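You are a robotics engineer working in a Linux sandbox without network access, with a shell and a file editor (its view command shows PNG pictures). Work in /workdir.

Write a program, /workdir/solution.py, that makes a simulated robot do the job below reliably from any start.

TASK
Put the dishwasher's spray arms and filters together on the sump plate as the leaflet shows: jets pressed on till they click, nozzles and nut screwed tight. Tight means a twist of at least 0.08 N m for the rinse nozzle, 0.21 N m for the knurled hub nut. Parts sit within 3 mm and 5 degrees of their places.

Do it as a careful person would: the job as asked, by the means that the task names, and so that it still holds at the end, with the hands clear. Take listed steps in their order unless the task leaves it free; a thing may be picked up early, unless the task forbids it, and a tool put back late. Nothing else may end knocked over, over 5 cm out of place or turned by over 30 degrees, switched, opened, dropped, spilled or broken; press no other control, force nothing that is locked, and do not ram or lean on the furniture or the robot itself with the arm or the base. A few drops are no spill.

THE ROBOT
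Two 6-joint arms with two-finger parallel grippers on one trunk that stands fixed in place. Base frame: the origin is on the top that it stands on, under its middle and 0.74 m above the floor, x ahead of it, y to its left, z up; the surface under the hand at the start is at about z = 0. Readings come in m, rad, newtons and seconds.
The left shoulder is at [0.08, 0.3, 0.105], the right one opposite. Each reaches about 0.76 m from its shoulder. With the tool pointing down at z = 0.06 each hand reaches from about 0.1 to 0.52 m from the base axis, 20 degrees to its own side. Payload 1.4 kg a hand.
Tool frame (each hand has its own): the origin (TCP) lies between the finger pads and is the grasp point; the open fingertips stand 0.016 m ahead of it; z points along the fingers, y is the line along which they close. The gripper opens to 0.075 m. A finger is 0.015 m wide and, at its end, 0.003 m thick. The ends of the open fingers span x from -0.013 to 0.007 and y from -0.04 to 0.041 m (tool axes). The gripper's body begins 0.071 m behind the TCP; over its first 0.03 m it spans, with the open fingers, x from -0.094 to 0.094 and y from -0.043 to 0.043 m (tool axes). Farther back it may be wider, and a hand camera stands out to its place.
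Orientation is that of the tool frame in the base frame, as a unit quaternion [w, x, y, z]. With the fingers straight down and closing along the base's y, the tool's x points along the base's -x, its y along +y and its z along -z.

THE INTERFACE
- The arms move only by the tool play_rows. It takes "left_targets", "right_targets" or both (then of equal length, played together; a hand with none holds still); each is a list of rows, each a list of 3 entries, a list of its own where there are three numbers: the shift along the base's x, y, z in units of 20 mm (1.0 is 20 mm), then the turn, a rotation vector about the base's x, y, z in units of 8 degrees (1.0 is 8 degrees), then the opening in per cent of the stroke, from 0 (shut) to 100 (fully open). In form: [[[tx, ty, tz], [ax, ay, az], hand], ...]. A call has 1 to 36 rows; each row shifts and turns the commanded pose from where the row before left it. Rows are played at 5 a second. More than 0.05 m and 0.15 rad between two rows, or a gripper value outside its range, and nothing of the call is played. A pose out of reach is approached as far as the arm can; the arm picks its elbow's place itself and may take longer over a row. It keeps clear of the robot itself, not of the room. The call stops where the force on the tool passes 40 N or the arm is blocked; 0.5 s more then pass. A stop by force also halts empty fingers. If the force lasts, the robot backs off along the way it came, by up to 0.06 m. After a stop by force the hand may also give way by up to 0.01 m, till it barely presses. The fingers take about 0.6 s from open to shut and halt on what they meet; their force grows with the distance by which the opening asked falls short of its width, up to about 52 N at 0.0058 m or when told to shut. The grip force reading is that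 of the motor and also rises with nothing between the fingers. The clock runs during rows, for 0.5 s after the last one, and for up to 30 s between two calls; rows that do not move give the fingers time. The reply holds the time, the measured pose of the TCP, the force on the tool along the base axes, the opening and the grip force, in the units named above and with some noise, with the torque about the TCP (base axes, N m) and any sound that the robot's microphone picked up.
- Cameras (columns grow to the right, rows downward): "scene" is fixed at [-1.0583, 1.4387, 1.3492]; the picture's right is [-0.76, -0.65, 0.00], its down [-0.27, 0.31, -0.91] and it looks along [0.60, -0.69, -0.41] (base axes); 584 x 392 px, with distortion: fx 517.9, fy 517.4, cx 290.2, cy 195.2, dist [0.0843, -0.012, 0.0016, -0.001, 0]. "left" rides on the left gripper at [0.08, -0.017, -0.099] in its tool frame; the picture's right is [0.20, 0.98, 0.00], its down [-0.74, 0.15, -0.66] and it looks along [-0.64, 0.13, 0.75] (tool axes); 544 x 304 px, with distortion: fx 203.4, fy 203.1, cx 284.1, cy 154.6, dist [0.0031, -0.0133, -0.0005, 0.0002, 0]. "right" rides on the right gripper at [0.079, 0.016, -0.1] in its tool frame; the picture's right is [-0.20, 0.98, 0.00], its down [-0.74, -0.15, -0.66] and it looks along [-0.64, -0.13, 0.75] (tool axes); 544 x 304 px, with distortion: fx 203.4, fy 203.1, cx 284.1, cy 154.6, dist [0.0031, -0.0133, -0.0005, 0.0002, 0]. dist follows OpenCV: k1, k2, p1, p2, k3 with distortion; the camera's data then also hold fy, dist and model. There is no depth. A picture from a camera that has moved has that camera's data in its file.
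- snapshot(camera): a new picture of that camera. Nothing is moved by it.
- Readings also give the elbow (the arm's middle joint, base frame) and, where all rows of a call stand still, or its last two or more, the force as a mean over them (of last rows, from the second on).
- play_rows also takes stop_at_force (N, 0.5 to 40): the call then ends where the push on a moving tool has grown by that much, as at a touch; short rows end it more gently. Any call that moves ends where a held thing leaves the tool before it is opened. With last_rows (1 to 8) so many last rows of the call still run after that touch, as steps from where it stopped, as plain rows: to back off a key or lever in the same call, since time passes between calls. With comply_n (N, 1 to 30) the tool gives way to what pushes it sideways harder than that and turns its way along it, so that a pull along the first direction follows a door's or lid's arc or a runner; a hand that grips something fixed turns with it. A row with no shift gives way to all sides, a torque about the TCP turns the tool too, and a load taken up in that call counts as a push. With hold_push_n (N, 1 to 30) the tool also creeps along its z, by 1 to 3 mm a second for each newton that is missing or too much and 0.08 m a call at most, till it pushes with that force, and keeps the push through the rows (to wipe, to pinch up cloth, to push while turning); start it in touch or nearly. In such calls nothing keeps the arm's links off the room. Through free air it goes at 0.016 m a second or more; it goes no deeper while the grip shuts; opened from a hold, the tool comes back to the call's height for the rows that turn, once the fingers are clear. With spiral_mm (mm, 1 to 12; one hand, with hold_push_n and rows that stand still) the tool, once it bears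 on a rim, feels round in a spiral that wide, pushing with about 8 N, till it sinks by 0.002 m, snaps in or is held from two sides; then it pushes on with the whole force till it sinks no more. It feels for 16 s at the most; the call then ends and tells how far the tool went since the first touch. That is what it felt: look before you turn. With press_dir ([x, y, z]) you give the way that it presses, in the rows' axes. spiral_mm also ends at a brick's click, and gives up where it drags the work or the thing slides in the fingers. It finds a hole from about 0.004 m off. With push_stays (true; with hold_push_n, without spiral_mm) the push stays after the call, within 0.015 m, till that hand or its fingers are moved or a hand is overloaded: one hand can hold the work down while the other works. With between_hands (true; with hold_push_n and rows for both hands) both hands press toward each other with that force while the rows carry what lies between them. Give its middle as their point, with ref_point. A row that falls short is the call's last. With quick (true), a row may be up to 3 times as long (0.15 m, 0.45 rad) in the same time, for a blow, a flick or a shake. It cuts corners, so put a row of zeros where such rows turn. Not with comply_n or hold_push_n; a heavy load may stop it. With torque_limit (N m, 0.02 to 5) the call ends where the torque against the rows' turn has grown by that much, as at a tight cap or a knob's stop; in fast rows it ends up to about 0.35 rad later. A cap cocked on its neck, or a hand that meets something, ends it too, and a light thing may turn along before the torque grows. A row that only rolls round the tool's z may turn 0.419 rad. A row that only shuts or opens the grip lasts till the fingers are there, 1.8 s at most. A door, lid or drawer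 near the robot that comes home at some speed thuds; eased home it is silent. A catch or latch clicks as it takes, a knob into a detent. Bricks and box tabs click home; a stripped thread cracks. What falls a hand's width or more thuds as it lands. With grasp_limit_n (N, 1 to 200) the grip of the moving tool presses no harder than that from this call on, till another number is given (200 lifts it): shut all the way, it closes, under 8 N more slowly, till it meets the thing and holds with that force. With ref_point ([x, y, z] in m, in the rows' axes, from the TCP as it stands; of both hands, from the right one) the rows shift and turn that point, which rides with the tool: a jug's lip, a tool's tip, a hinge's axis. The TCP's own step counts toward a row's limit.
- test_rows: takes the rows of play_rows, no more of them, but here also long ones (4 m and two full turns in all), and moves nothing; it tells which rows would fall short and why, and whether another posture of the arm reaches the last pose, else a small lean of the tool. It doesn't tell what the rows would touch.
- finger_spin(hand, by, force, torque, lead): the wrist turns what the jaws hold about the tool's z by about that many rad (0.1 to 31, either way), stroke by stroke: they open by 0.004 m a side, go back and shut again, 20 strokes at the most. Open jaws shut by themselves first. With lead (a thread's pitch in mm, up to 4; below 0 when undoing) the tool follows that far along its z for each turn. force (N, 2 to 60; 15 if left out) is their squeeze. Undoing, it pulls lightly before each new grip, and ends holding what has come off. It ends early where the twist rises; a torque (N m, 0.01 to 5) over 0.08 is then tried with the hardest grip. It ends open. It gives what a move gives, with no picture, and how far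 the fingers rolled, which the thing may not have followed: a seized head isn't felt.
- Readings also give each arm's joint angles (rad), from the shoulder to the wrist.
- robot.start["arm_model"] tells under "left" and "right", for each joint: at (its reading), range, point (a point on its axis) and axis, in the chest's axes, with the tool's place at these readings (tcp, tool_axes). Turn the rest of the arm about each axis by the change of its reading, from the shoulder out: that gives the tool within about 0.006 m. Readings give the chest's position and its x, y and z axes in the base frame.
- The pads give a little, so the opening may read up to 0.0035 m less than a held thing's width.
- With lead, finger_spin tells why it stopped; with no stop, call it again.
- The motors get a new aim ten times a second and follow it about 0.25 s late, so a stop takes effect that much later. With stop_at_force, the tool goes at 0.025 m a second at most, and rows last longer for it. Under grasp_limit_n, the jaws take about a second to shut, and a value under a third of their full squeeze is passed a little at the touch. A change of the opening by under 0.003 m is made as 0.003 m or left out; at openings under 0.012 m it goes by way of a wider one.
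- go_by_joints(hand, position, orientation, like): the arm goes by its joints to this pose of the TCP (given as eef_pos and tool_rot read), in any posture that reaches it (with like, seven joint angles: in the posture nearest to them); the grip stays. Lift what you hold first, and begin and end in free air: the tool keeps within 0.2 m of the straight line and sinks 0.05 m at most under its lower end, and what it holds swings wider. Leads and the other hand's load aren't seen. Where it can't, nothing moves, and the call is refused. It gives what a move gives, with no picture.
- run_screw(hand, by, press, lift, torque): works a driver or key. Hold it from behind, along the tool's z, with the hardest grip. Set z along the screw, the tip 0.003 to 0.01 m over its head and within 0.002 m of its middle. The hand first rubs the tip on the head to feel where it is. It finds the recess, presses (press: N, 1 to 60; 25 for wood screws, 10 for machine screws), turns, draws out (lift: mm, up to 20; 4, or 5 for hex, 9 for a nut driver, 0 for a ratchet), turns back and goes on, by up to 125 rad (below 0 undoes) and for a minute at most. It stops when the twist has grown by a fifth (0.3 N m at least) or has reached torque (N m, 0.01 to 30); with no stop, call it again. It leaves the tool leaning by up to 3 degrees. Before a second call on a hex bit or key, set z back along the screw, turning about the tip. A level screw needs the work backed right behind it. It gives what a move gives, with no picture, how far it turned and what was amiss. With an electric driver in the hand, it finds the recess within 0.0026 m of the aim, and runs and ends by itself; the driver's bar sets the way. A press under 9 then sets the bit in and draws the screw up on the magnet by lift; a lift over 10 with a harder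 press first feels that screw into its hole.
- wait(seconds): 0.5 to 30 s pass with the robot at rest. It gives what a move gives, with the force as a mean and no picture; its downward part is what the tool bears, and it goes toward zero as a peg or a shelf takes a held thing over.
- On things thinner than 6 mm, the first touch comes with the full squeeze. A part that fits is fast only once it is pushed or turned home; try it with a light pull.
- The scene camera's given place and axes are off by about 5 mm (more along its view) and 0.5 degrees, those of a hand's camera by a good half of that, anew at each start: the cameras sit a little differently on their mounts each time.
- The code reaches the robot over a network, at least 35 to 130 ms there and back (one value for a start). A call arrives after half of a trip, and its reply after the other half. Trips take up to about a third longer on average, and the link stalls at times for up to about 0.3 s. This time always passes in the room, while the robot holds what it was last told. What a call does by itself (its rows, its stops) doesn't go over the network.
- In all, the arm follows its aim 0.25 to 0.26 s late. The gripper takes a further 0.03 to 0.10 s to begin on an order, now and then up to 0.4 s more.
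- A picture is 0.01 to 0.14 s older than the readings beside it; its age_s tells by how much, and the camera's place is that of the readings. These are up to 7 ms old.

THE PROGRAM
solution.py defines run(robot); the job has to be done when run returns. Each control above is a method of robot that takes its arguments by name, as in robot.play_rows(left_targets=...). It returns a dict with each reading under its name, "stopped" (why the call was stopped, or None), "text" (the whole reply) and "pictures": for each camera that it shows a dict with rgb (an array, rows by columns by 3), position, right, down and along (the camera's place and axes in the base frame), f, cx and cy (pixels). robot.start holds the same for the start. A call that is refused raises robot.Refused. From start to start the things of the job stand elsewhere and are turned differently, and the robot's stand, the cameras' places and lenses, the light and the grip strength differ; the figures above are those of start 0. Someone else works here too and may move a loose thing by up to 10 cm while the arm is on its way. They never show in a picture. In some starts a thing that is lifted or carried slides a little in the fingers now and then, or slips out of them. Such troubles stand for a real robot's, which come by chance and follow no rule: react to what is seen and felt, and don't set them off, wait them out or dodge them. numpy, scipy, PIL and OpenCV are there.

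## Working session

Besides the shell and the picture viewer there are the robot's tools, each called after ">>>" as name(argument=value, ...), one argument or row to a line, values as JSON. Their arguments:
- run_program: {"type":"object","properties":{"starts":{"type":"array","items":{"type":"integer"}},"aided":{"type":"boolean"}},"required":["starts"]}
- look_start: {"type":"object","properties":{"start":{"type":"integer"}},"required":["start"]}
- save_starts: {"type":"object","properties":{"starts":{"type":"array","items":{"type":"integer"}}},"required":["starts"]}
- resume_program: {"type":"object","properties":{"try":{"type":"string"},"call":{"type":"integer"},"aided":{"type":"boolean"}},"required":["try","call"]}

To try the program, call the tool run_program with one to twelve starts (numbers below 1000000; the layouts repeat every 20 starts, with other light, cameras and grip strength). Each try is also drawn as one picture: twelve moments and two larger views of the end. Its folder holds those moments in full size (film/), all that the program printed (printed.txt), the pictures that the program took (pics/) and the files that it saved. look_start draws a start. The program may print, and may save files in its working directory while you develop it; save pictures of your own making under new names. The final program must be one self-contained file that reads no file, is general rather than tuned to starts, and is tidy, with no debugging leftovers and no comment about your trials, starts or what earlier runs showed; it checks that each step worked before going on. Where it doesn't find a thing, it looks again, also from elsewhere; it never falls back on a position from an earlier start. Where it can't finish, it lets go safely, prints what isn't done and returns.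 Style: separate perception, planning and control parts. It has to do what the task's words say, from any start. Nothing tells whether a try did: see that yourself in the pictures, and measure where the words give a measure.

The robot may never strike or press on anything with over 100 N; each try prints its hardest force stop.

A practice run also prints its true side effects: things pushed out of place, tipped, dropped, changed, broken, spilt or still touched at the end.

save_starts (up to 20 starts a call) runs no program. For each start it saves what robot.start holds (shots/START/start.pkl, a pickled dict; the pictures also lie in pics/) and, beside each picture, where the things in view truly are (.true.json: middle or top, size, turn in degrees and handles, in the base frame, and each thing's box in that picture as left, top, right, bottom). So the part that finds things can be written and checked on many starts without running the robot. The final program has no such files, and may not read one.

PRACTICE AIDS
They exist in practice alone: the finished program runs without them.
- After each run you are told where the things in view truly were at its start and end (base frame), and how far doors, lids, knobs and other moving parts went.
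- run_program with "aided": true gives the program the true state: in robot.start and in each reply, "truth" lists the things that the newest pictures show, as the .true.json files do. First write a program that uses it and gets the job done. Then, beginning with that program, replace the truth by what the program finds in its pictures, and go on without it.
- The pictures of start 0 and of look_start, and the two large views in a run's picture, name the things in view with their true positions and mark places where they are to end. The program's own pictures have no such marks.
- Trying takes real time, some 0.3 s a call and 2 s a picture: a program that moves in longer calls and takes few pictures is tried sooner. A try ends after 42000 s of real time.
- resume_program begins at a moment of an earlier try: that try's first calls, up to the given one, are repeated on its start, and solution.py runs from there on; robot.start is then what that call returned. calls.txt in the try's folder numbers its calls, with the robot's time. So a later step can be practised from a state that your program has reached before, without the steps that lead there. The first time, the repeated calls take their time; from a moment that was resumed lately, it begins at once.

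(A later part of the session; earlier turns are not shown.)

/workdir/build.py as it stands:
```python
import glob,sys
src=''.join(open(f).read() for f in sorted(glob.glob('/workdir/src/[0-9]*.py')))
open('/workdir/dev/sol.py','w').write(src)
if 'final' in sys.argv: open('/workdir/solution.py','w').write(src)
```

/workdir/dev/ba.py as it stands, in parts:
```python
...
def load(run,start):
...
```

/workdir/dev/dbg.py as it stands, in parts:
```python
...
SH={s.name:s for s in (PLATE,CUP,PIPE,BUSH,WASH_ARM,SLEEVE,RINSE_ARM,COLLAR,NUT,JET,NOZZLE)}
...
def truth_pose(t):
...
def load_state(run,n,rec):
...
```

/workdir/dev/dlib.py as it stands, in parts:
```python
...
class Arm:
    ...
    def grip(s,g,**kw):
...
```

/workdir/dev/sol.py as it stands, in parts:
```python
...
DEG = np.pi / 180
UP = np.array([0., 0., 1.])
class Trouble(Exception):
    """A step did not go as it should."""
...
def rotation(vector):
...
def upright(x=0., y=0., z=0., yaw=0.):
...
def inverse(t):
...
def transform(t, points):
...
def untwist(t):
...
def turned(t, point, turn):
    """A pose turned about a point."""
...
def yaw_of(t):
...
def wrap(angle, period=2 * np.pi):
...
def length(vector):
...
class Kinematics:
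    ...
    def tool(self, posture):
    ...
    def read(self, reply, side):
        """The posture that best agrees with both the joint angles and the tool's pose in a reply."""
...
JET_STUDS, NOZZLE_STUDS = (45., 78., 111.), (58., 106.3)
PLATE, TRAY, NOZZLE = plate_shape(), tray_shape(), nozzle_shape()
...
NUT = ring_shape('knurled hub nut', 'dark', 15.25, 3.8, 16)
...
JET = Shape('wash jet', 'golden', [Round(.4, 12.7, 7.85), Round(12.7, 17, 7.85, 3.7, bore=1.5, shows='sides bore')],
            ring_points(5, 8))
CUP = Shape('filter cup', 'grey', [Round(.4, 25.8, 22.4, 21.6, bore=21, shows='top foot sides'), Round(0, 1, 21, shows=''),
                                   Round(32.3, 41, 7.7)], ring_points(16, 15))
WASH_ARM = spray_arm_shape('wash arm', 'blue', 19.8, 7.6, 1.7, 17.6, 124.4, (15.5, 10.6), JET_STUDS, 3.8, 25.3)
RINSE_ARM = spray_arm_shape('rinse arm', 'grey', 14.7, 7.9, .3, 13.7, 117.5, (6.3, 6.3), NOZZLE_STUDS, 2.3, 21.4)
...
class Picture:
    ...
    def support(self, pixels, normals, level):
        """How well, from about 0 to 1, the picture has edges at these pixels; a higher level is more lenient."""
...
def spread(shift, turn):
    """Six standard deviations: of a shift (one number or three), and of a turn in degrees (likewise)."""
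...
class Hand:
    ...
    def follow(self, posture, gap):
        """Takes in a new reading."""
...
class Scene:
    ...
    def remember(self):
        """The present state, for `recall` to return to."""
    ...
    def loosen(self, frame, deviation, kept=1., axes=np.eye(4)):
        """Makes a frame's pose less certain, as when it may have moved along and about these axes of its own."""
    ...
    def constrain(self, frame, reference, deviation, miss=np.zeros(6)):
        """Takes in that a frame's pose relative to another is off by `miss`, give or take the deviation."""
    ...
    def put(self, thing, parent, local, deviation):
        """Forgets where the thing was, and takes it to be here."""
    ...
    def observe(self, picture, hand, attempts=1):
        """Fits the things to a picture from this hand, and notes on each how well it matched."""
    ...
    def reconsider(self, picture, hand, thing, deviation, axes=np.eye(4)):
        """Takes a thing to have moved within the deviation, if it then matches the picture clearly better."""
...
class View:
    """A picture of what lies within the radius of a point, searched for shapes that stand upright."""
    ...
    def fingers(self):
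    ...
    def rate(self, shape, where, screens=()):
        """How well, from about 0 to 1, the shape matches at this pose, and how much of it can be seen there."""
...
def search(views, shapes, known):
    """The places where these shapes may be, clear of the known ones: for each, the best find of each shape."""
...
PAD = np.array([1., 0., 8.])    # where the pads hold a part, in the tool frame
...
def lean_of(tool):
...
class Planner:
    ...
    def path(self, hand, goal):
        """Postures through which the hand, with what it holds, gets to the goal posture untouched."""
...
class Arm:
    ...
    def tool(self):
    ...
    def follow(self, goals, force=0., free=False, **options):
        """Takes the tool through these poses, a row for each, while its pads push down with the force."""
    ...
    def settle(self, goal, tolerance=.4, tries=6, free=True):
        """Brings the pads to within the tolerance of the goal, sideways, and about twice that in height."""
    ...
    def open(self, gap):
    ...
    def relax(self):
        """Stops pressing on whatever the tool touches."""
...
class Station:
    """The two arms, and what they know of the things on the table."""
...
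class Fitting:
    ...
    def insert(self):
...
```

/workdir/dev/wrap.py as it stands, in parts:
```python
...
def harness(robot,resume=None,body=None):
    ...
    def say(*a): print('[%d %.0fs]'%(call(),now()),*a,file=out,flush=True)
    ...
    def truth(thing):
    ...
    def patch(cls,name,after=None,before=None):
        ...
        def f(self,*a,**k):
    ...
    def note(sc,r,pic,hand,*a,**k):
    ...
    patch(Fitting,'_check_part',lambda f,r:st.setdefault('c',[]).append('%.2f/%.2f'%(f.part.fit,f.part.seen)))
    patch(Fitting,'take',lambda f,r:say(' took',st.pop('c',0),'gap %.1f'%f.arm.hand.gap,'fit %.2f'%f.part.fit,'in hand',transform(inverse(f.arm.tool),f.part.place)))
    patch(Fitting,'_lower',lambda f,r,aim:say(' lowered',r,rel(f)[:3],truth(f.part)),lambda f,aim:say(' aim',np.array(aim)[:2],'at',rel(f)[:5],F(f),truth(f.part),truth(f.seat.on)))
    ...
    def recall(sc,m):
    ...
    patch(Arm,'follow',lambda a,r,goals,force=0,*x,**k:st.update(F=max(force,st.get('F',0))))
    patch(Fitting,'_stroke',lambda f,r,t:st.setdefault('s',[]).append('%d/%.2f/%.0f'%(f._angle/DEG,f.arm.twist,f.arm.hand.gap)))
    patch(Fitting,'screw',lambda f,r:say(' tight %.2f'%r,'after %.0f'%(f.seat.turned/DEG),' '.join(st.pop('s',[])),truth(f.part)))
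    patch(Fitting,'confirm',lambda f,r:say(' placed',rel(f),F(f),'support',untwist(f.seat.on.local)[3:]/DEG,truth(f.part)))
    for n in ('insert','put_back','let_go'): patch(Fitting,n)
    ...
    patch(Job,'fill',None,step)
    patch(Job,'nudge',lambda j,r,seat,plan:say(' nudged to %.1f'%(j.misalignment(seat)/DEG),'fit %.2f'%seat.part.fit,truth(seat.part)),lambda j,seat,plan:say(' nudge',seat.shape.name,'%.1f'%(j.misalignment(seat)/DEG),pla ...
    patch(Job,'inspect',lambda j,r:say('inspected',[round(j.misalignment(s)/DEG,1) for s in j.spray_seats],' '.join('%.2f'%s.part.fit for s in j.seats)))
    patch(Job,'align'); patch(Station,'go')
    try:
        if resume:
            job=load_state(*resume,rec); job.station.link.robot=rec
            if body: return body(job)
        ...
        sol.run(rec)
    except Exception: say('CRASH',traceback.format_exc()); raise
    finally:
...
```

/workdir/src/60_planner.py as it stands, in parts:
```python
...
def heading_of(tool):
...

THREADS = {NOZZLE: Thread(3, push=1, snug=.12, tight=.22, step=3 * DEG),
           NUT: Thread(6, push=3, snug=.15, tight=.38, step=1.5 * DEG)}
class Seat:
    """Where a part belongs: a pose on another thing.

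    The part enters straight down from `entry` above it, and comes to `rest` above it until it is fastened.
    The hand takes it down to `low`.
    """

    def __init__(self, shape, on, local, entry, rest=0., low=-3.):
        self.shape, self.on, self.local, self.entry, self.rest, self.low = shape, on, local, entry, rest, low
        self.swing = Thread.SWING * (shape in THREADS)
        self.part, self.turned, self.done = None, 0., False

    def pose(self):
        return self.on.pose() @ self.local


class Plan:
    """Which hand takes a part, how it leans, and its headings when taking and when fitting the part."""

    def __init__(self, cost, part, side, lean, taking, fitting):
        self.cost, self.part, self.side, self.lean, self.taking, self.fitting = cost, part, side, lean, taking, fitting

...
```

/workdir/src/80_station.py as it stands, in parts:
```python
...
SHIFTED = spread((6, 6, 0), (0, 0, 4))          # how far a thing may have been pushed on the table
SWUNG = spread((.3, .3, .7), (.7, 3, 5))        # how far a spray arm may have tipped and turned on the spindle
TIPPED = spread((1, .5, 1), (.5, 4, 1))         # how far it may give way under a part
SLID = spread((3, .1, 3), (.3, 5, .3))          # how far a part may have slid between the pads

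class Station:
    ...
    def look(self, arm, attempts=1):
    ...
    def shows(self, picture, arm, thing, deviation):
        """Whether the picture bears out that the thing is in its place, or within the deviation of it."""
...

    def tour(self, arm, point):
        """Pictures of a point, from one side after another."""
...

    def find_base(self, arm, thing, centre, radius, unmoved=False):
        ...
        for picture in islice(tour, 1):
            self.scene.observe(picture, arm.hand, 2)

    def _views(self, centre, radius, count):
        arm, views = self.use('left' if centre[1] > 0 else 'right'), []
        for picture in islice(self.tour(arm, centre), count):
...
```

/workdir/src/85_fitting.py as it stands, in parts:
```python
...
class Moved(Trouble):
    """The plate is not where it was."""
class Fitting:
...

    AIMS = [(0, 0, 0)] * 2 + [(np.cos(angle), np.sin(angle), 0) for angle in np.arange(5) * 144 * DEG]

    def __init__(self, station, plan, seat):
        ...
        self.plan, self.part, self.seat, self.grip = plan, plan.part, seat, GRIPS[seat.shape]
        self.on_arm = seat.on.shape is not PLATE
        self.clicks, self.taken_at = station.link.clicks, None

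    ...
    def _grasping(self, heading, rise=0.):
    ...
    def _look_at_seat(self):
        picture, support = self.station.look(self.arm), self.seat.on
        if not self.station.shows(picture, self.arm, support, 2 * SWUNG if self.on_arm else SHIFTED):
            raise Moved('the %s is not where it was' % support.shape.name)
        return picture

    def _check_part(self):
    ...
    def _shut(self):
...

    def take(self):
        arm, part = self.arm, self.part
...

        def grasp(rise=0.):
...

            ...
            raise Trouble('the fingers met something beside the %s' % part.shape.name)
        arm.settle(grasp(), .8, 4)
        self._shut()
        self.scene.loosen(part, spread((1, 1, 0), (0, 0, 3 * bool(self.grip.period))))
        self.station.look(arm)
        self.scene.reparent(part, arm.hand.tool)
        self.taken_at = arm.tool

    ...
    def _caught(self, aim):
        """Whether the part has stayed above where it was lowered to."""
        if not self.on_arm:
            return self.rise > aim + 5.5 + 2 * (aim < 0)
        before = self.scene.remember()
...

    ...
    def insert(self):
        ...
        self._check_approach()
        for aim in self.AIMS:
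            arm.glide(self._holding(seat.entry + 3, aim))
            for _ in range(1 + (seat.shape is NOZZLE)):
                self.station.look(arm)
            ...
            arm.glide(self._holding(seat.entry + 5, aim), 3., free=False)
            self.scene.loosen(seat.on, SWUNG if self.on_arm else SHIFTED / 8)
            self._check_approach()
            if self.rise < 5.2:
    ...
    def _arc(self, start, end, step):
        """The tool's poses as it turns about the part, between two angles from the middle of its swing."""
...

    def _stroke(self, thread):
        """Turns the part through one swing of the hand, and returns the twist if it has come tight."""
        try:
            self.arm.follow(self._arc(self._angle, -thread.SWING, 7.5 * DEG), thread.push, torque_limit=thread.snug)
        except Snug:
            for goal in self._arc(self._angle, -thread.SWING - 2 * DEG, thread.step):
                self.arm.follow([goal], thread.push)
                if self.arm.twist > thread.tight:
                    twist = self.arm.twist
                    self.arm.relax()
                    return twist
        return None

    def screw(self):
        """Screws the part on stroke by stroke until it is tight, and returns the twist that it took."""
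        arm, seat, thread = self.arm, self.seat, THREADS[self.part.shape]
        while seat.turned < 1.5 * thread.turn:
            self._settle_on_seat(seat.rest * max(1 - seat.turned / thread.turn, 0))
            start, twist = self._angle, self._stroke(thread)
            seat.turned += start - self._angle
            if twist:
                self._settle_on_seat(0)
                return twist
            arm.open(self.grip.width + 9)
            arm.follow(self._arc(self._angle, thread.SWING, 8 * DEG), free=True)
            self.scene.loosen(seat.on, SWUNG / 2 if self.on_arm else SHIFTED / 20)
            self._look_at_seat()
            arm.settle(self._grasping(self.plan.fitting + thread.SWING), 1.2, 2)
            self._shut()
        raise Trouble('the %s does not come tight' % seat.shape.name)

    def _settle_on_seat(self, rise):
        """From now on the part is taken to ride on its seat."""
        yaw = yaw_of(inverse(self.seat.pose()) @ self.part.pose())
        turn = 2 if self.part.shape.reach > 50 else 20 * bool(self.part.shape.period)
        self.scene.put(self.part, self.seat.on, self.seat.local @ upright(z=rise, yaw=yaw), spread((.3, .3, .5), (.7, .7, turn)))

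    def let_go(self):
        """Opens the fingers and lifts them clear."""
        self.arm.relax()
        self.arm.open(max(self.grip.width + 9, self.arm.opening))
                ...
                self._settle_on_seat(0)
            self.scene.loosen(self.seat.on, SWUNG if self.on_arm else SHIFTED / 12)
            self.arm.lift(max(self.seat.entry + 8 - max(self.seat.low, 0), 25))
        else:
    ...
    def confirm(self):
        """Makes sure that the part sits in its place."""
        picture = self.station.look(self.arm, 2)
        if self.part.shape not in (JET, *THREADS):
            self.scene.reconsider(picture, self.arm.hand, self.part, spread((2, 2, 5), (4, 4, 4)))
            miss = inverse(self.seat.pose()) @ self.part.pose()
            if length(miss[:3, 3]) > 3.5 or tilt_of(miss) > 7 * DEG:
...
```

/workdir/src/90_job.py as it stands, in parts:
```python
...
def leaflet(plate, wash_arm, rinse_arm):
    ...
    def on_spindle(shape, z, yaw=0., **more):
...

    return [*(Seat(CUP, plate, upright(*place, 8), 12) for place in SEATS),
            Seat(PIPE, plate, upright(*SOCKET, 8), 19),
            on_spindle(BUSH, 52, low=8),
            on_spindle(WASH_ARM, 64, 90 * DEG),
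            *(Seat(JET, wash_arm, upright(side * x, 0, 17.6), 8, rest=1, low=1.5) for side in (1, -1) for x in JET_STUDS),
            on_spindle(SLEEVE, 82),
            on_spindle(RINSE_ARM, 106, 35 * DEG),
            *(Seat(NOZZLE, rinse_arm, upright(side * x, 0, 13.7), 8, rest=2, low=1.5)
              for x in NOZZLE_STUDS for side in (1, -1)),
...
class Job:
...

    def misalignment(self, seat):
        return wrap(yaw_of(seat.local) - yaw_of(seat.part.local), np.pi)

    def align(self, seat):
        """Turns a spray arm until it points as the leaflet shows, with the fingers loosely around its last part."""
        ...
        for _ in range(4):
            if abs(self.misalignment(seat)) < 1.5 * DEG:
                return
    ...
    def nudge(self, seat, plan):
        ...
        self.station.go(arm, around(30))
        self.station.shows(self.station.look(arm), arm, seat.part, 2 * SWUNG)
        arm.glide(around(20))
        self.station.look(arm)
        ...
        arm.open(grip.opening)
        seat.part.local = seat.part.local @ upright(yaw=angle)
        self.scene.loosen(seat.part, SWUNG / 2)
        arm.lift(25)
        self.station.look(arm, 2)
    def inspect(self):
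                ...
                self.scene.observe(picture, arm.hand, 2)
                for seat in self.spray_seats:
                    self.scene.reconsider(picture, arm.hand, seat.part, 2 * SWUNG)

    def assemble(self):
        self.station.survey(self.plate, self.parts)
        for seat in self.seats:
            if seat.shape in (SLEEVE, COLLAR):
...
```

View /workdir/tmp/g.png

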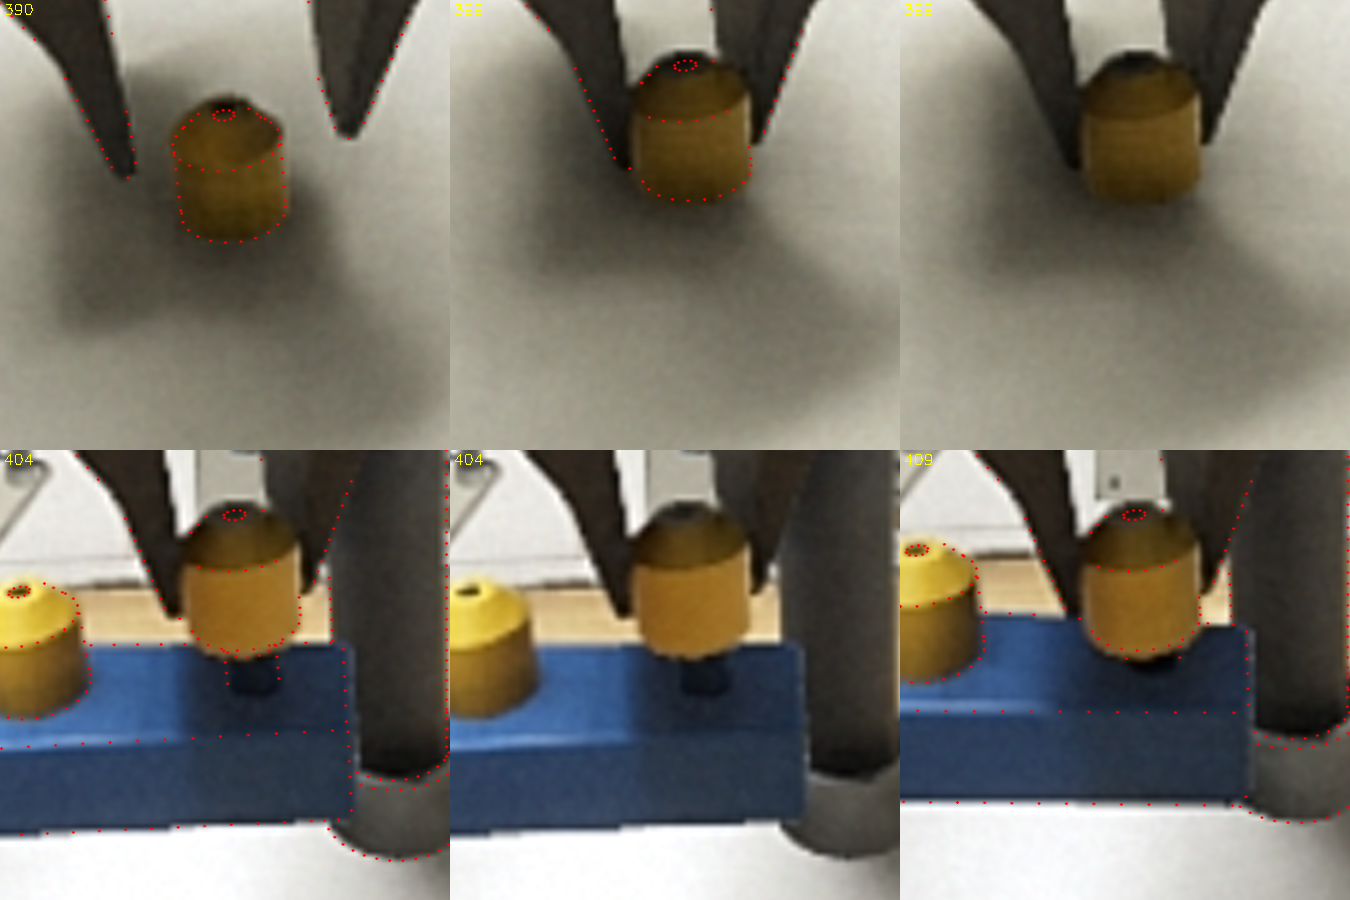

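```bash
cd /workdir && cat > tmp/a3.py <<'E'
"""error of the held part relative to its support at the first hover, along and across the camera's ray"""
import sys; sys.path.insert(0,'/workdir/dev')
from dbg import *
import re,glob
def rows(d):
    log=pickle.load(open(d+'/log.pkl','rb')); looks=pickle.load(open(d+'/looks.pkl','rb')); out=[]
    name=None
    for line in open(d+'/trace.txt'):
        c=int(line[1:].split()[0]) if line[0]=='[' else 0
        if 'STEP' in line: name=re.search(r'STEP \d+ (.*) cpu',line)[1]; first=True
        if ' aim ' in line and first:
            first=False
            l=[l for l in looks if l[0]<=c][-1]; _,side,cam,tool,gap,things=l; T=log[l[0]][2].get('truth',[])
            p=min((p for n,p,f,s in things if n==name),key=lambda p:length(p[:3,3]-tool[:3,3]))
            sup={'wash jet':'wash arm','rinse nozzle':'rinse arm'}.get(name,'sump plate')
            q=[p for n,p,f,s in things if n==sup][0]
            tp=[t for t in T if t['name']==name]; tq=[t for t in T if t['name']==sup]
            if not tp or not tq: continue
            tp=min(tp,key=lambda t:length(np.array(t['centre'])*1e3-p[:3,3]))
            if length(np.array(tp['centre'][:2])*1e3-p[:2,3])>15: continue
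            h=SH[name].height; mid=transform(p,h/2*UP)
            true=np.r_[np.array(tp['centre'][:2])*1e3,tp['centre'][2]*500+np.mean(tp['foot_top_z'])*500]
            if name=='wash arm' or name=='rinse arm': mid=transform(p,h/2*UP)
            Q=truth_pose(tq[0]); Q[2,3]={'sump plate':0,'wash arm':64,'rinse arm':106}[sup]
            if abs(wrap(yaw_of(Q)-yaw_of(q)))>2: Q=Q@upright(yaw=np.pi)
            err=transform(Q,transform(inverse(q),mid))-true; ray=mid-cam[:3,3]; ray/=length(ray)
            pad=transform(tool,PAD); ax=p[:3,2]; at=p[:3,3]+ax*((pad-p[:3,3])@ax); y=transform(inverse(tool),at)[1]
            out.append((d[-11:],name,side,y*(1 if side=='left' else -1)*134/16.5,err@ray,err-ray*(err@ray),lean_of(tool)/DEG))
    return out
if __name__=='__main__':
    R=[r for a in sys.argv[1:] for d in sorted(glob.glob('/workdir/runs/%03d_*'%int(a))) for r in rows(d)]
    if len(R)<50:
        for r in R: print('%s %-16s %-5s ycue %5.1f along %5.1f'%r[:5],r[5],'%.0f'%r[6])
    for n in sorted({r[1] for r in R}):
        a=np.array([r[3:5] for r in R if r[1]==n]); print('%-16s n %2d cue %5.1f+-%.1f  along %5.1f+-%.1f max %.1f corr %.2f'%(n,len(a),a[:,0].mean(),a[:,0].std(),a[:,1].mean(),a[:,1].std(),abs(a[:,1]).max(),np.corrcoef(a.T)[0,1]))
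E
python3 tmp/a3.py 21
```

```text
/021_start0 filter cup       right ycue  -1.9 along  -0.6 [0.45 0.48 0.49] 4
/021_start0 filter cup       left  ycue  -1.5 along  -1.0 [ 0.51 -0.21  0.46] 14
/021_start0 overflow pipe    right ycue   1.7 along  -1.2 [-0.11 -2.04 -0.23] 10
/021_start0 bearing bush     left  ycue  -1.1 along  -0.6 [0.3  0.03 0.29] 20
/021_start0 wash arm         left  ycue   2.5 along   1.5 [ 0.19  0.14 -0.17] 24
/021_start0 wash jet         left  ycue   0.3 along  -0.4 [0.97 0.43 0.74] 10
/021_start0 wash jet         left  ycue  -0.4 along  -2.1 [ 0.23  0.5  -0.22] 10
/021_start0 wash jet         left  ycue  -1.1 along  -0.2 [1.14 0.53 0.32] 10
/021_start0 wash jet         left  ycue   0.2 along  -1.1 [ 0.03 -0.32  0.36] 19
/021_start0 wash jet         left  ycue  -0.5 along  -1.0 [-0.59 -0.78  0.36] 24
/021_start0 wash jet         right ycue   8.1 along   6.4 [ 0.67 -0.61  1.03] 25
/021_start0 spacer sleeve    left  ycue  -1.1 along  -1.0 [ 0.24 -0.16  0.35] 19
/021_start0 rinse arm        right ycue   0.1 along  -0.9 [ 0.82 -0.44  0.58] 9
/021_start1 filter cup       left  ycue  -0.6 along   0.8 [ 0.14 -0.28  0.07] 5
/021_start1 filter cup       right ycue  -0.2 along  -0.1 [ 0.04 -0.05  0.04] 5
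/021_start1 overflow pipe    right ycue  -0.4 along   0.2 [-0.13 -0.41 -0.21] 10
/021_start1 bearing bush     left  ycue  -0.2 along  -2.6 [ 0.17 -0.12  0.3 ] 19
/021_start1 wash arm         left  ycue  -1.8 along  -1.2 [ 0.03 -0.    0.01] 19
/021_start1 wash jet         left  ycue  -2.3 along  -1.7 [ 0.61 -0.37  0.91] 15
/021_start1 wash jet         left  ycue  -1.7 along  -1.5 [ 0.09 -0.47  0.6 ] 20
/021_start1 wash jet         left  ycue  -1.0 along  -0.6 [ 0.46  0.72 -0.44] 26
/021_start1 wash jet         left  ycue  -0.3 along  -1.6 [0.61 0.36 0.51] 10
/021_start1 wash jet         left  ycue  -0.4 along   0.2 [ 0.1  -0.15  0.18] 10
/021_start1 wash jet         left  ycue  -1.4 along  -1.9 [0.6  0.54 0.45] 10
/021_start1 spacer sleeve    left  ycue  -2.0 along  -2.7 [-0.04 -0.17  0.11] 20
/021_start1 rinse arm        right ycue   1.9 along   0.3 [ 0.37 -0.01  0.4 ] 14
bearing bush     n  2 cue  -0.6+-0.5  along  -1.6+-1.0 max 2.6 corr -1.00
filter cup       n  4 cue  -1.0+-0.7  along  -0.2+-0.7 max 1.0 corr 0.70
overflow pipe    n  2 cue   0.7+-1.0  along  -0.5+-0.7 max 1.2 corr -1.00
rinse arm        n  2 cue   1.0+-0.9  along  -0.3+-0.6 max 0.9 corr 1.00
spacer sleeve    n  2 cue  -1.6+-0.5  along  -1.8+-0.9 max 2.7 corr 1.00
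wash arm         n  2 cue   0.4+-2.2  along   0.2+-1.4 max 1.5 corr 1.00
wash jet         n 12 cue  -0.0+-2.6  along  -0.5+-2.2 max 6.4 corr 0.94
```

```bash
cd /workdir && cat src/50_finder.py && sed -n 1,100p src/10_geometry.py | grep -n "^def \|^class \|\"\"\"" | cut -c1-150
```

```text
# ======================================================================== perception: finding things

class View:
    """A picture of what lies within the radius of a point, searched for shapes that stand upright."""

    TILE = 120.     # within so wide a square a shape's outline changes little

    def __init__(self, picture, hand, centre, radius):
        self.scene, self.picture, self.hand, self.centre, self.radius = hand.scene, picture, hand, centre, radius
        self._camera, self._tool = (inverse(hand.base.pose()) @ frame.pose() for frame in (hand.camera, hand.tool))
        self._fingers = hand.fingers.shape

    @property
    def camera(self):
        return self.hand.base.pose() @ self._camera

    @property
    def fingers(self):
        return self._fingers, self.hand.base.pose() @ self._tool

    def shows(self, points):
        points = transform(inverse(self.camera), points)
        return self.picture.contains(self.picture.project(points)) & (length(points[..., :2]) < 1.6 * points[..., 2])

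    def _scores(self, shape, places, yaws, edges, level):
        """How well the edges and the colour of the shape match at each of these places."""
        view = inverse(self.camera)
        turns = np.swapaxes(view[:3, :3] @ Rotation.from_rotvec(yaws[:, None] * UP).as_matrix(), 1, 2).astype(np.float32)
        origins, edges = transform(view, places)[:, None].astype(np.float32), edges.astype(np.float32)
        points = edges[:, :3] @ turns + origins
        pixels = self.picture.project(points)
        along = self.picture.project(points + .2 * edges[:, 3:] @ turns) - pixels
        matches = self.picture.support(pixels, along[..., ::-1] * [1, -1], level).mean(1)
        patch = self.picture.project(shape.patch @ turns + origins)
        return matches * (.25 + .75 * self.picture.has_colour(patch, shape.colour).mean(1))

    def _outline(self, shape, where, count):
        """Some of the edges that the shape shows at this pose."""
        eye = transform(inverse(where), self.camera[:3, 3])
        edges = shape.edges(eye)
        edges = edges[~shape.hides(eye, edges[:, :3] - eye)]
        return edges[np.linspace(0, len(edges) - 1, min(count, len(edges))).astype(int)]

    def _sweep(self, shape, places):
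        """Scores the shape at places that lie close together, in all its turns: rows of score, place and turn."""
        large, centre = shape.reach > 50, places.mean(0)
        bearings = np.arctan2(*(np.vstack([places, centre]) - self.camera[:3, 3]).T[1::-1])
        swing = (bearings[:-1] - bearings[-1]) * (not large)
        for yaw in np.arange(0, shape.period or 1e-3, (4 if large else 20) * DEG):
            edges = self._outline(shape, upright(*centre, yaw), 90 if large else 50)
            yield np.c_[self._scores(shape, places, yaw + swing, edges, 1 + large), places, yaw + swing]

    def polish(self, shape, where):
        """The best pose near a rough one."""
        edges = self._outline(shape, where, 150)
        size = np.array([1, 1, 0, bool(shape.period) / shape.reach]) * (4 if shape.reach > 50 else 1.5)
        best = np.r_[where[:3, 3], yaw_of(where)]
        for level, scale in ((1, 1), (1, .6), (0, .4), (0, .2)):
            trials = best + self.scene.random.standard_normal((120, 4)) * size * scale
            best = trials[np.argsort(-self._scores(shape, trials[:, :3], trials[:, 3], edges, level))[:6]].mean(0)
        return upright(*best)

    def rate(self, shape, where, screens=()):
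        """How well, from about 0 to 1, the shape matches at this pose, and how much of it can be seen there."""
        sight = Sight(self.picture, self.camera, shape, where, [self.fingers, *screens])
        patch = transform(where, shape.patch)
        patch = patch[self.shows(patch) & ~self.fingers[0].hides(*Sight.rays(self.camera, self.fingers[1], patch))]
        colours = self.picture.has_colour(self.picture.project(transform(inverse(self.camera), patch)), shape.colour)
        return sight.match(self.picture, sight.points) * min(1, .2 + colours.sum() / max(len(colours), 1)), sight.share

    def find(self, shape, count):
        """The likeliest poses of the shape."""
        steps = np.arange(-self.radius, self.radius + 1, 7. if shape.reach > 50 else 2.)
        places = np.stack(np.meshgrid(steps, steps, 0), -1).reshape(-1, 3)
        places = self.scene.floor(self.centre + places[length(places) <= self.radius]) * [1, 1, shape not in FLOORS]
        places = places[self.shows(places + shape.height / 2 * UP)]
        if shape.colour != 'grey':
            spots = transform(inverse(self.camera), places[:, None] + shape.patch[::2] * [shape.reach < 50, 1, 1])
            places = places[self.picture.has_colour(self.picture.project(spots), shape.colour).mean(1) > .3]
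        tiles = np.floor((places - self.centre) / self.TILE + .5) @ [100, 1, 0]
        grid = np.vstack([np.zeros((0, 5))] + [rows[rows[:, 0] > .08] for tile in np.unique(tiles)
                                               for rows in self._sweep(shape, places[tiles == tile])])
        found = []
        while len(grid) and len(found) < count:
            best = grid[grid[:, 0].argmax(), 1:]
            found.append(self.polish(shape, upright(*best)))
            turned = np.abs(wrap(grid[:, 4] - best[3], shape.period or 1)) * shape.reach
            grid = grid[np.maximum(length(grid[:, 1:4] - best[:3]), turned) > min(shape.reach, 16)]
        return found


def overlaps(shape, where, other, there):
    """Whether two shapes at these poses would stand in each other's way."""
    if length(where[:2, 3] - there[:2, 3]) > shape.reach + other.reach:
        return False
    inner = transform(inverse(there) @ where, np.vstack([shape.points * [.8, .8, 1], shape.patch]))
    outer = transform(inverse(where) @ there, np.vstack([other.points * [.8, .8, 1], other.patch]))
    return min(other.distance(inner).min(), shape.distance(outer).min()) < -.5


def anchor(view, thing, unmoved):
    """Finds the plate or a tray in one picture, and by it the camera's place. Returns whether it is sure.

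    A thing that is unmoved since the other hand saw it also tells how the two arms stand to each other.
    """
    scene, hand, shape = view.scene, view.hand, thing.shape
    others = [(other.shape, other.pose()) for other in scene.things if other.shape in FLOORS and other is not thing]
    poses = [where for where in view.find(shape, 10)
             if not any(overlaps(shape, where, *other) for other in others)]
    before, deviation, results = scene.remember(), spread((12, 12, .1), (.05, .05, 4)), []
    for where in sorted(poses, key=lambda where: -np.prod(view.rate(shape, where)))[:6]:
        miss = untwist(inverse(thing.pose()) @ where)
        if unmoved and length(miss[:2]) < 45 and abs(miss[5]) < 8 * DEG:
            scene.constrain(thing, hand.camera, deviation + spread((0, 0, 99), (99, 99, 0)), miss)
        else:
            scene.stand(thing, where, deviation, hand.camera)
        for attempts in (2, 1):
            scene.observe(view.picture, hand, attempts)
        if thing.fit > .43 and thing.seen > .55:
            results.append((thing.fit * np.sqrt(thing.seen), scene.remember()))
        scene.recall(before)
    if results:
        scene.recall(max(results, key=lambda result: result[0])[1])
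    return bool(results)


class Find:
    """A place where a shape may be, rated over all the views that show it."""

    def __init__(self, shape, where, views, screens):
        self.shape, sightings = shape, []
        for view in views:
            if view.shows(transform(where, shape.patch)).any():
                there = view.polish(shape, where)
                match, share = view.rate(shape, there, screens)
                nearness = min(1, 330 / length(view.camera[:3, 3] - there[:3, 3]))
                sightings.append((match, (share * nearness) ** 2, there, view.hand))
        self.evidence = sum(weight for _, weight, *_ in sightings)
        self.rating = sum(match * weight for match, weight, *_ in sightings) / (self.evidence + .5)
        *_, self.pose, self.hand = max(sightings, key=lambda each: each[0] * each[1], default=(where, None))


def search(views, shapes, known):
    """The places where these shapes may be, clear of the known ones: for each, the best find of each shape."""
    finds = []
    for shape in dict.fromkeys(shapes):
        poses = []
        for where in (where for view in views for where in view.find(shape, shapes.count(shape) + 5)):
            again = any(length(where[:3, 3] - there[:3, 3]) < 6 and
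                        abs(wrap(yaw_of(where) - yaw_of(there), shape.period or 1e-3)) * shape.reach < 6 for there in poses)
            if not again and not any(overlaps(shape, where, *other) for other in known):
                poses.append(where)
        finds += [Find(shape, where, views, known) for where in poses]
    places = {}
    for find in sorted(finds, key=lambda find: -find.rating):
        best = next((best for best in places if overlaps(find.shape, find.pose, best.shape, best.pose)), find)
        places.setdefault(best, {}).setdefault(find.shape, find)
    return list(places.values())


def identify(scene, views, things):
    """Enters into the scene those of the missing things that the views show."""
    known = [(thing.shape, thing.pose()) for thing in scene.things if thing.shape is not TRAY]
    places = search(views, [thing.shape for thing in things], known)
    ratings = np.array([[place[thing.shape].rating if thing.shape in place else 0 for place in places]
                        for thing in things])
    for row, column in zip(*linear_sum_assignment(ratings, maximize=True)):
        if ratings[row, column] > .24:
            find = places[column][things[row].shape]
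            deviation = spread((2.5, 2.5, .3), (.1, .1, min(15, 200 / find.shape.reach) * bool(find.shape.period)))
            scene.stand(things[row], find.pose, deviation + 1e-4, find.hand.base)
1:"""Assembles a dishwasher's spray arms and filters on the sump plate.
10:"""
23:class Trouble(Exception):
24:    """A step did not go as it should."""
29:def rotation(vector):
33:def rotation_vector(matrix):
37:def pose(matrix=np.eye(3), place=(0, 0, 0)):
43:def upright(x=0., y=0., z=0., yaw=0.):
47:def inverse(t):
51:def transform(t, points):
55:def twist(vector):
56:    """The pose given by a shift and a rotation vector."""
60:def untwist(t):
64:def moved(t, shift, turn):
65:    """A pose shifted along, and turned about, the axes of the frame that it is given in."""
69:def difference(t, start):
70:    """The shift and the turn that move the start to t."""
74:def turned(t, point, turn):
75:    """A pose turned about a point."""
79:def adjoint(t):
80:    """Carries a small twist from the frame t into the frame that t is given in."""
87:def yaw_of(t):
91:def tilt_of(t):
95:def wrap(angle, period=2 * np.pi):
99:def length(vector):
```

```bash
cd /workdir && cp -r src tmp/src_v1 && python3 - <<'E'
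import re
def sub(f,a,b,n=1):
    s=open(f).read(); assert s.count(a)>=1,(f,a); open(f,'w').write(s.replace(a,b) if n==0 else s.replace(a,b,n))
P='src/60_planner.py'
sub(P,'''    The hand takes it down to `low`.
    """

    def __init__(self, shape, on, local, entry, rest=0., low=-3.):
        self.shape, self.on, self.local, self.entry, self.rest, self.low = shape, on, local, entry, rest, low
''','''    The hand takes it down to `low`. A seat on a spray arm has that arm's own seat as its `carrier`.
    """

    def __init__(self, shape, on, local, entry, rest=0., low=-3., carrier=None):
        self.shape, self.on, self.local, self.carrier = shape, on, local, carrier
        self.entry, self.rest, self.low = entry, rest, low
''')
sub(P,'''        return self.on.pose() @ self.local

''','''        return self.on.pose() @ self.local

    @property
    def misalignment(self):
        """How far the spray arm on this seat has to turn to point the right way."""
        return wrap(yaw_of(self.local) - yaw_of(self.part.local), np.pi)

''')
sub(P,"tight=.22, step=3 * DEG","tight=.22, step=2 * DEG")
S='src/80_station.py'
sub(S,'''SWUNG = spread((.3, .3, .7), (.7, 3, 5))        # how far a spray arm may have tipped and turned on the spindle
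TIPPED = spread((1, .5, 1), (.5, 4, 1))         # how far it may give way under a part
''','''TIPPED = spread((1, .5, 1), (.5, 4, 1))         # how far a spray arm may give way under a part
''')
sub(S,'''    def tour(self, arm, point):''','''    def level(self, seat, turn=0., doubt=5.):
        """Takes the spray arm on this seat to lie level again, and to have turned by about so much."""
        where = upright(*seat.local[:3, 3], yaw_of(seat.part.local) + turn)
        self.scene.put(seat.part, seat.on, where, spread(.3, (.3, .3, doubt)))

    def shows_spray_arm(self, picture, arm, seat):
        """Whether the picture shows the spray arm on this seat, however far it has turned."""
        if seat.part.fit < .33 or seat.part.seen < .1:
            view, turns = View(picture, arm.hand, seat.part.place, 0), np.arange(-90, 90, 1.5) * DEG
            before, fit, where = self.scene.remember(), seat.part.fit * (seat.part.seen >= .1), seat.part.pose()
            matches = [view.rate(seat.shape, upright(*where[:3, 3], yaw_of(where) + turn)) for turn in turns]
            self.level(seat, turns[np.argmax([match * share ** .3 for match, share in matches])], 2.)
            self.scene.observe(picture, arm.hand, 2)
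            if seat.part.fit < fit:
                self.scene.recall(before)
        return seat.part.fit > .25 and seat.part.seen > 0

    def tour(self, arm, point):''')
F='src/85_fitting.py'
sub(F,'''    AIMS = [(0, 0, 0)] * 2 + [(np.cos(angle), np.sin(angle), 0) for angle in np.arange(5) * 144 * DEG]
''','''    AIMS = (0, 0, 2, -2, 4, -4)     # along the camera's line of sight, in which places are least certain
''')
sub(F,'''        self.on_arm = seat.on.shape is not PLATE
''','')
sub(F,'''        picture, support = self.station.look(self.arm), self.seat.on
        if not self.station.shows(picture, self.arm, support, 2 * SWUNG if self.on_arm else SHIFTED):
            raise Moved('the %s is not where it was' % support.shape.name)
        return picture
''','''        station, seat, picture = self.station, self.seat, self.station.look(self.arm)
        if not (station.shows_spray_arm(picture, self.arm, seat.carrier) if seat.carrier else
                station.shows(picture, self.arm, seat.on, SHIFTED)):
            raise Moved('the %s is not where it was' % seat.on.shape.name)
        return picture

    def _note_touch(self):
        """What the seat is on may have moved; a spray arm as far as the fingers have carried a part on it."""
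        if self.seat.carrier:
            x, y, _ = transform(inverse(self.seat.on.pose()), transform(self.arm.tool, PAD))
            self.station.level(self.seat.carrier, np.arctan(y / x) * (self.part is self.seat.part))
        else:
            self.scene.loosen(self.seat.on, SHIFTED / 12)
''')
sub(F,'''    def take(self):''','''    def _look_at_grip(self):
        """Finds where the part is in the shut fingers. That it is midway between them tells how far away it is."""
        part, tool = self.part, self.arm.hand.tool
        self.scene.loosen(part, spread(1.5, (0, 0, 3 * bool(self.grip.period))))
        on_axis = transform(inverse(part.pose()), transform(tool.pose(), PAD)) * UP
        aside = transform(inverse(tool.pose()) @ part.pose(), on_axis)[1]
        self.scene.constrain(tool, part, spread((99, .1, 99), 99), np.array([0, aside, 0, 0, 0, 0]))
        self.station.look(self.arm)

    def take(self):''')
sub(F,'''        arm.settle(grasp(), .8, 4)
        self._shut()
        self.scene.loosen(part, spread((1, 1, 0), (0, 0, 3 * bool(self.grip.period))))
        self.station.look(arm)
''','''        for again in (True, True, False):
            arm.settle(grasp(), .8, 4)
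            self._shut()
            self._look_at_grip()
            if not again or length(transform(arm.tool, PAD) - transform(grasp(), PAD)) < 3:
                break
            arm.open(self.grip.opening)
''')
sub(F,"        if not self.on_arm:\n","        if not self.seat.carrier:\n")
sub(F,'''        for aim in self.AIMS:
''','''        for aim in self.AIMS:
            aim = rotation((self.plan.fitting + seat.swing - yaw_of(seat.pose())) * UP) @ [aim, 0, 0]
''')
sub(F,'''            self.scene.loosen(seat.on, SWUNG if self.on_arm else SHIFTED / 8)
''','''            self._note_touch()
''')
a=open(F).read(); i=a.index('    def _stroke('); j=a.index('    def let_go(')
a=a[:i]+'''    def _stroke(self, thread):
        """Turns the part through one swing of the hand, and returns the twist if it has come tight."""
        pace = 7.5 if self.seat.turned + 2.4 * thread.SWING < thread.turn else 3.5
        try:
            self.arm.follow(self._arc(self._angle, -thread.SWING, pace * DEG), thread.push, torque_limit=thread.snug)
        except Snug:
            for goal in self._arc(self._angle, -thread.SWING - 2 * DEG, thread.step):
                self.arm.follow([goal], thread.push)
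                if self.arm.twist > thread.tight:
                    twist = self.arm.twist
                    self.arm.relax()
                    return twist
        return None

    def _carry_back(self, tolerance):
        """Turns a spray arm, by the part that the fingers hold on it, to where it should point."""
        angle = np.clip(self.seat.carrier.misalignment, -25 * DEG, 25 * DEG) if self.seat.carrier else 0
        if abs(angle) > tolerance:
            turns = np.linspace(0, angle, int(abs(angle) / (3 * DEG)) + 2)[1:]
            self.arm.follow([turned(self.arm.tool, self.seat.on.place, turn * UP) for turn in turns])
            self._note_touch()

    def screw(self):
        """Screws the part on stroke by stroke until it is tight, and returns the twist that it took."""
        arm, seat, thread = self.arm, self.seat, THREADS[self.part.shape]
        while seat.turned < 1.5 * thread.turn:
            self._settle_on_seat(seat.rest * max(1 - seat.turned / thread.turn, 0))
            self._carry_back(4 * DEG)
            start, twist = self._angle, self._stroke(thread)
            seat.turned += start - self._angle
            self._note_touch()
            if twist:
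                self._carry_back(DEG)
                self._settle_on_seat(0)
                return twist
            arm.open(self.grip.width + 9)
            arm.follow(self._arc(self._angle, thread.SWING, 8 * DEG), free=True)
            self._look_at_seat()
            arm.settle(self._grasping(self.plan.fitting + thread.SWING), 1.2, 2)
            self._shut()
        raise Trouble('the %s does not come tight' % seat.shape.name)

    def _settle_on_seat(self, rise):
        """From now on the part, which the fingers are around, is taken to ride on its seat."""
        yaw = heading_of(self.arm.tool) if self.part.shape is NOZZLE else yaw_of(self.part.pose())
        self.scene.put(self.part, self.seat.on, self.seat.local @ upright(z=rise, yaw=yaw - yaw_of(self.seat.pose())),
                       spread((.3, .3, .5), (.7, .7, 4 * bool(self.grip.period))))

'''+a[j:]
open(F,'w').write(a)
sub(F,'''            self.scene.loosen(self.seat.on, SWUNG if self.on_arm else SHIFTED / 12)
            self.arm.lift''','''            self._note_touch()
            self.arm.lift''')
sub(F,'''        picture = self.station.look(self.arm, 2)
        if self.part.shape not in (JET, *THREADS):''','''        picture = self.station.look(self.arm, 2)
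        if self.seat.carrier:
            self.station.shows_spray_arm(picture, self.arm, self.seat.carrier)
        elif self.part.shape is not NUT:''')
J='src/90_job.py'
sub(J,'''    return [*(Seat(CUP''','''    wash, rinse = on_spindle(WASH_ARM, 64, 90 * DEG), on_spindle(RINSE_ARM, 106, 35 * DEG)
    return [*(Seat(CUP''')
sub(J,'''            on_spindle(WASH_ARM, 64, 90 * DEG),
            *(Seat(JET, wash_arm, upright(side * x, 0, 17.6), 8, rest=1, low=1.5) for side in (1, -1) for x in JET_STUDS),
''','''            wash,
            *(Seat(JET, wash_arm, upright(side * x, 0, 17.6), 8, rest=1, low=1.5, carrier=wash)
              for side in (1, -1) for x in JET_STUDS),
''')
sub(J,'''            on_spindle(RINSE_ARM, 106, 35 * DEG),
            *(Seat(NOZZLE, rinse_arm, upright(side * x, 0, 13.7), 8, rest=2, low=1.5)''','''            rinse,
            *(Seat(NOZZLE, rinse_arm, upright(side * x, 0, 13.7), 8, rest=2, low=1.5, carrier=rinse)''')
sub(J,'''    def misalignment(self, seat):
        return wrap(yaw_of(seat.local) - yaw_of(seat.part.local), np.pi)

''','')
sub(J,"self.misalignment(seat)","seat.misalignment",0)
sub(J,"        self.station.shows(self.station.look(arm), arm, seat.part, 2 * SWUNG)\n","""        if not self.station.shows_spray_arm(self.station.look(arm), arm, seat):
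            raise Moved('the %s is not where it was' % seat.shape.name)
""")
sub(J,'''        seat.part.local = seat.part.local @ upright(yaw=angle)
        self.scene.loosen(seat.part, SWUNG / 2)
''','''        self.station.level(seat, angle, 3.)
''')
sub(J,'''                self.scene.observe(picture, arm.hand, 2)
                for seat in self.spray_seats:
                    self.scene.reconsider(picture, arm.hand, seat.part, 2 * SWUNG)
''','''                for seat in self.spray_seats:
                    self.station.level(seat, doubt=2.)
                self.scene.observe(picture, arm.hand, 2)
                for seat in self.spray_seats:
                    self.station.shows_spray_arm(picture, arm, seat)
''')
W='dev/wrap.py'
sub(W,"j.misalignment(seat)","seat.misalignment",0); sub(W,"j.misalignment(s)","s.misalignment",0)
sub(W,"    patch(Fitting,'take',","""    patch(Fitting,'_look_at_grip',lambda f,r:st.setdefault('c',[]).append('grip'))
    def sb(s,pic,arm,seat): st['sp']=(seat.part.fit,seat.part.seen,seat.misalignment)
    def sa(s,r,pic,arm,seat):
        note(s.scene,r,pic,arm.hand)
        if st['sp'][0]<.33 or st['sp'][1]<.1: say('  spray scan',r,'%.2f/%.2f %.1f -> %.2f/%.2f %.1f'%(*st['sp'][:2],st['sp'][2]/DEG,seat.part.fit,seat.part.seen,seat.misalignment/DEG),truth(seat.part))
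    patch(Station,'shows_spray_arm',sa,sb)
    patch(Fitting,'take',""")
sub(W,"'%d/%.2f/%.0f'%(f._angle/DEG,f.arm.twist,f.arm.hand.gap)","'%d/%.2f/%s'%(f._angle/DEG,f.arm.twist,truth(f.seat.on).split('yaw ')[-1].split('.')[0] if f.seat.carrier else '')")
sub(W,"'support',untwist(f.seat.on.local)[3:]/DEG,truth(f.part))","'support',untwist(f.seat.on.local)[3:]/DEG,truth(f.part),truth(f.seat.on) if f.seat.carrier else '')")
sub(W,"job=load_state(*resume,rec); job.station.link.robot=rec","job=load_state(*resume,rec); job.station.link.robot=rec; open('first.txt','w').write(str(resume[1]))")
E
python3 build.py && grep -n "on_arm\|SWUNG" src/* ; cd dev && python3 -c "import wrap"; ls /workdir/runs/021_start0/state* | tr '\n' ' '
```

```text
/workdir/runs/021_start0/state_101.pkl /workdir/runs/021_start0/state_129.pkl /workdir/runs/021_start0/state_159.pkl /workdir/runs/021_start0/state_189.pkl /workdir/runs/021_start0/state_225.pkl /workdir/runs/021_start0/state_262.pkl /workdir/runs/021_start0/state_297.pkl /workdir/runs/021_start0/state_312.pkl /workdir/runs/021_start0/state_347.pkl /workdir/runs/021_start0/state_383.pkl /workdir/runs/021_start0/state_43.pkl /workdir/runs/021_start0/state_486.pkl /workdir/runs/021_start0/state_517.pkl /workdir/runs/021_start0/state_545.pkl /workdir/runs/021_start0/state_633.pkl /workdir/runs/021_start0/state_71.pkl /workdir/runs/021_start0/state_724.pkl /workdir/runs/021_start0/state_762.pkl 
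```

```bash
cd /workdir && python3 - <<'E'
s=open('dev/wrap.py').read()
s=s.replace("    patch(Job,'align');","""    class Stop(Exception): pass
    seek0=Station.seek
    def seek(*a,**k):
        try: return seek0(*a,**k)
        except Trouble as e: raise Stop(str(e))
    Station.seek=seek
    patch(Job,'align');""").replace("    except Exception: say(","    except Stop as e: say('STOP',e); print('dev stop:',e)\n    except Exception: say(")
open('dev/wrap.py','w').write(s)
E
cd dev && python3 -c "import wrap"
```

```text
(no output)
```

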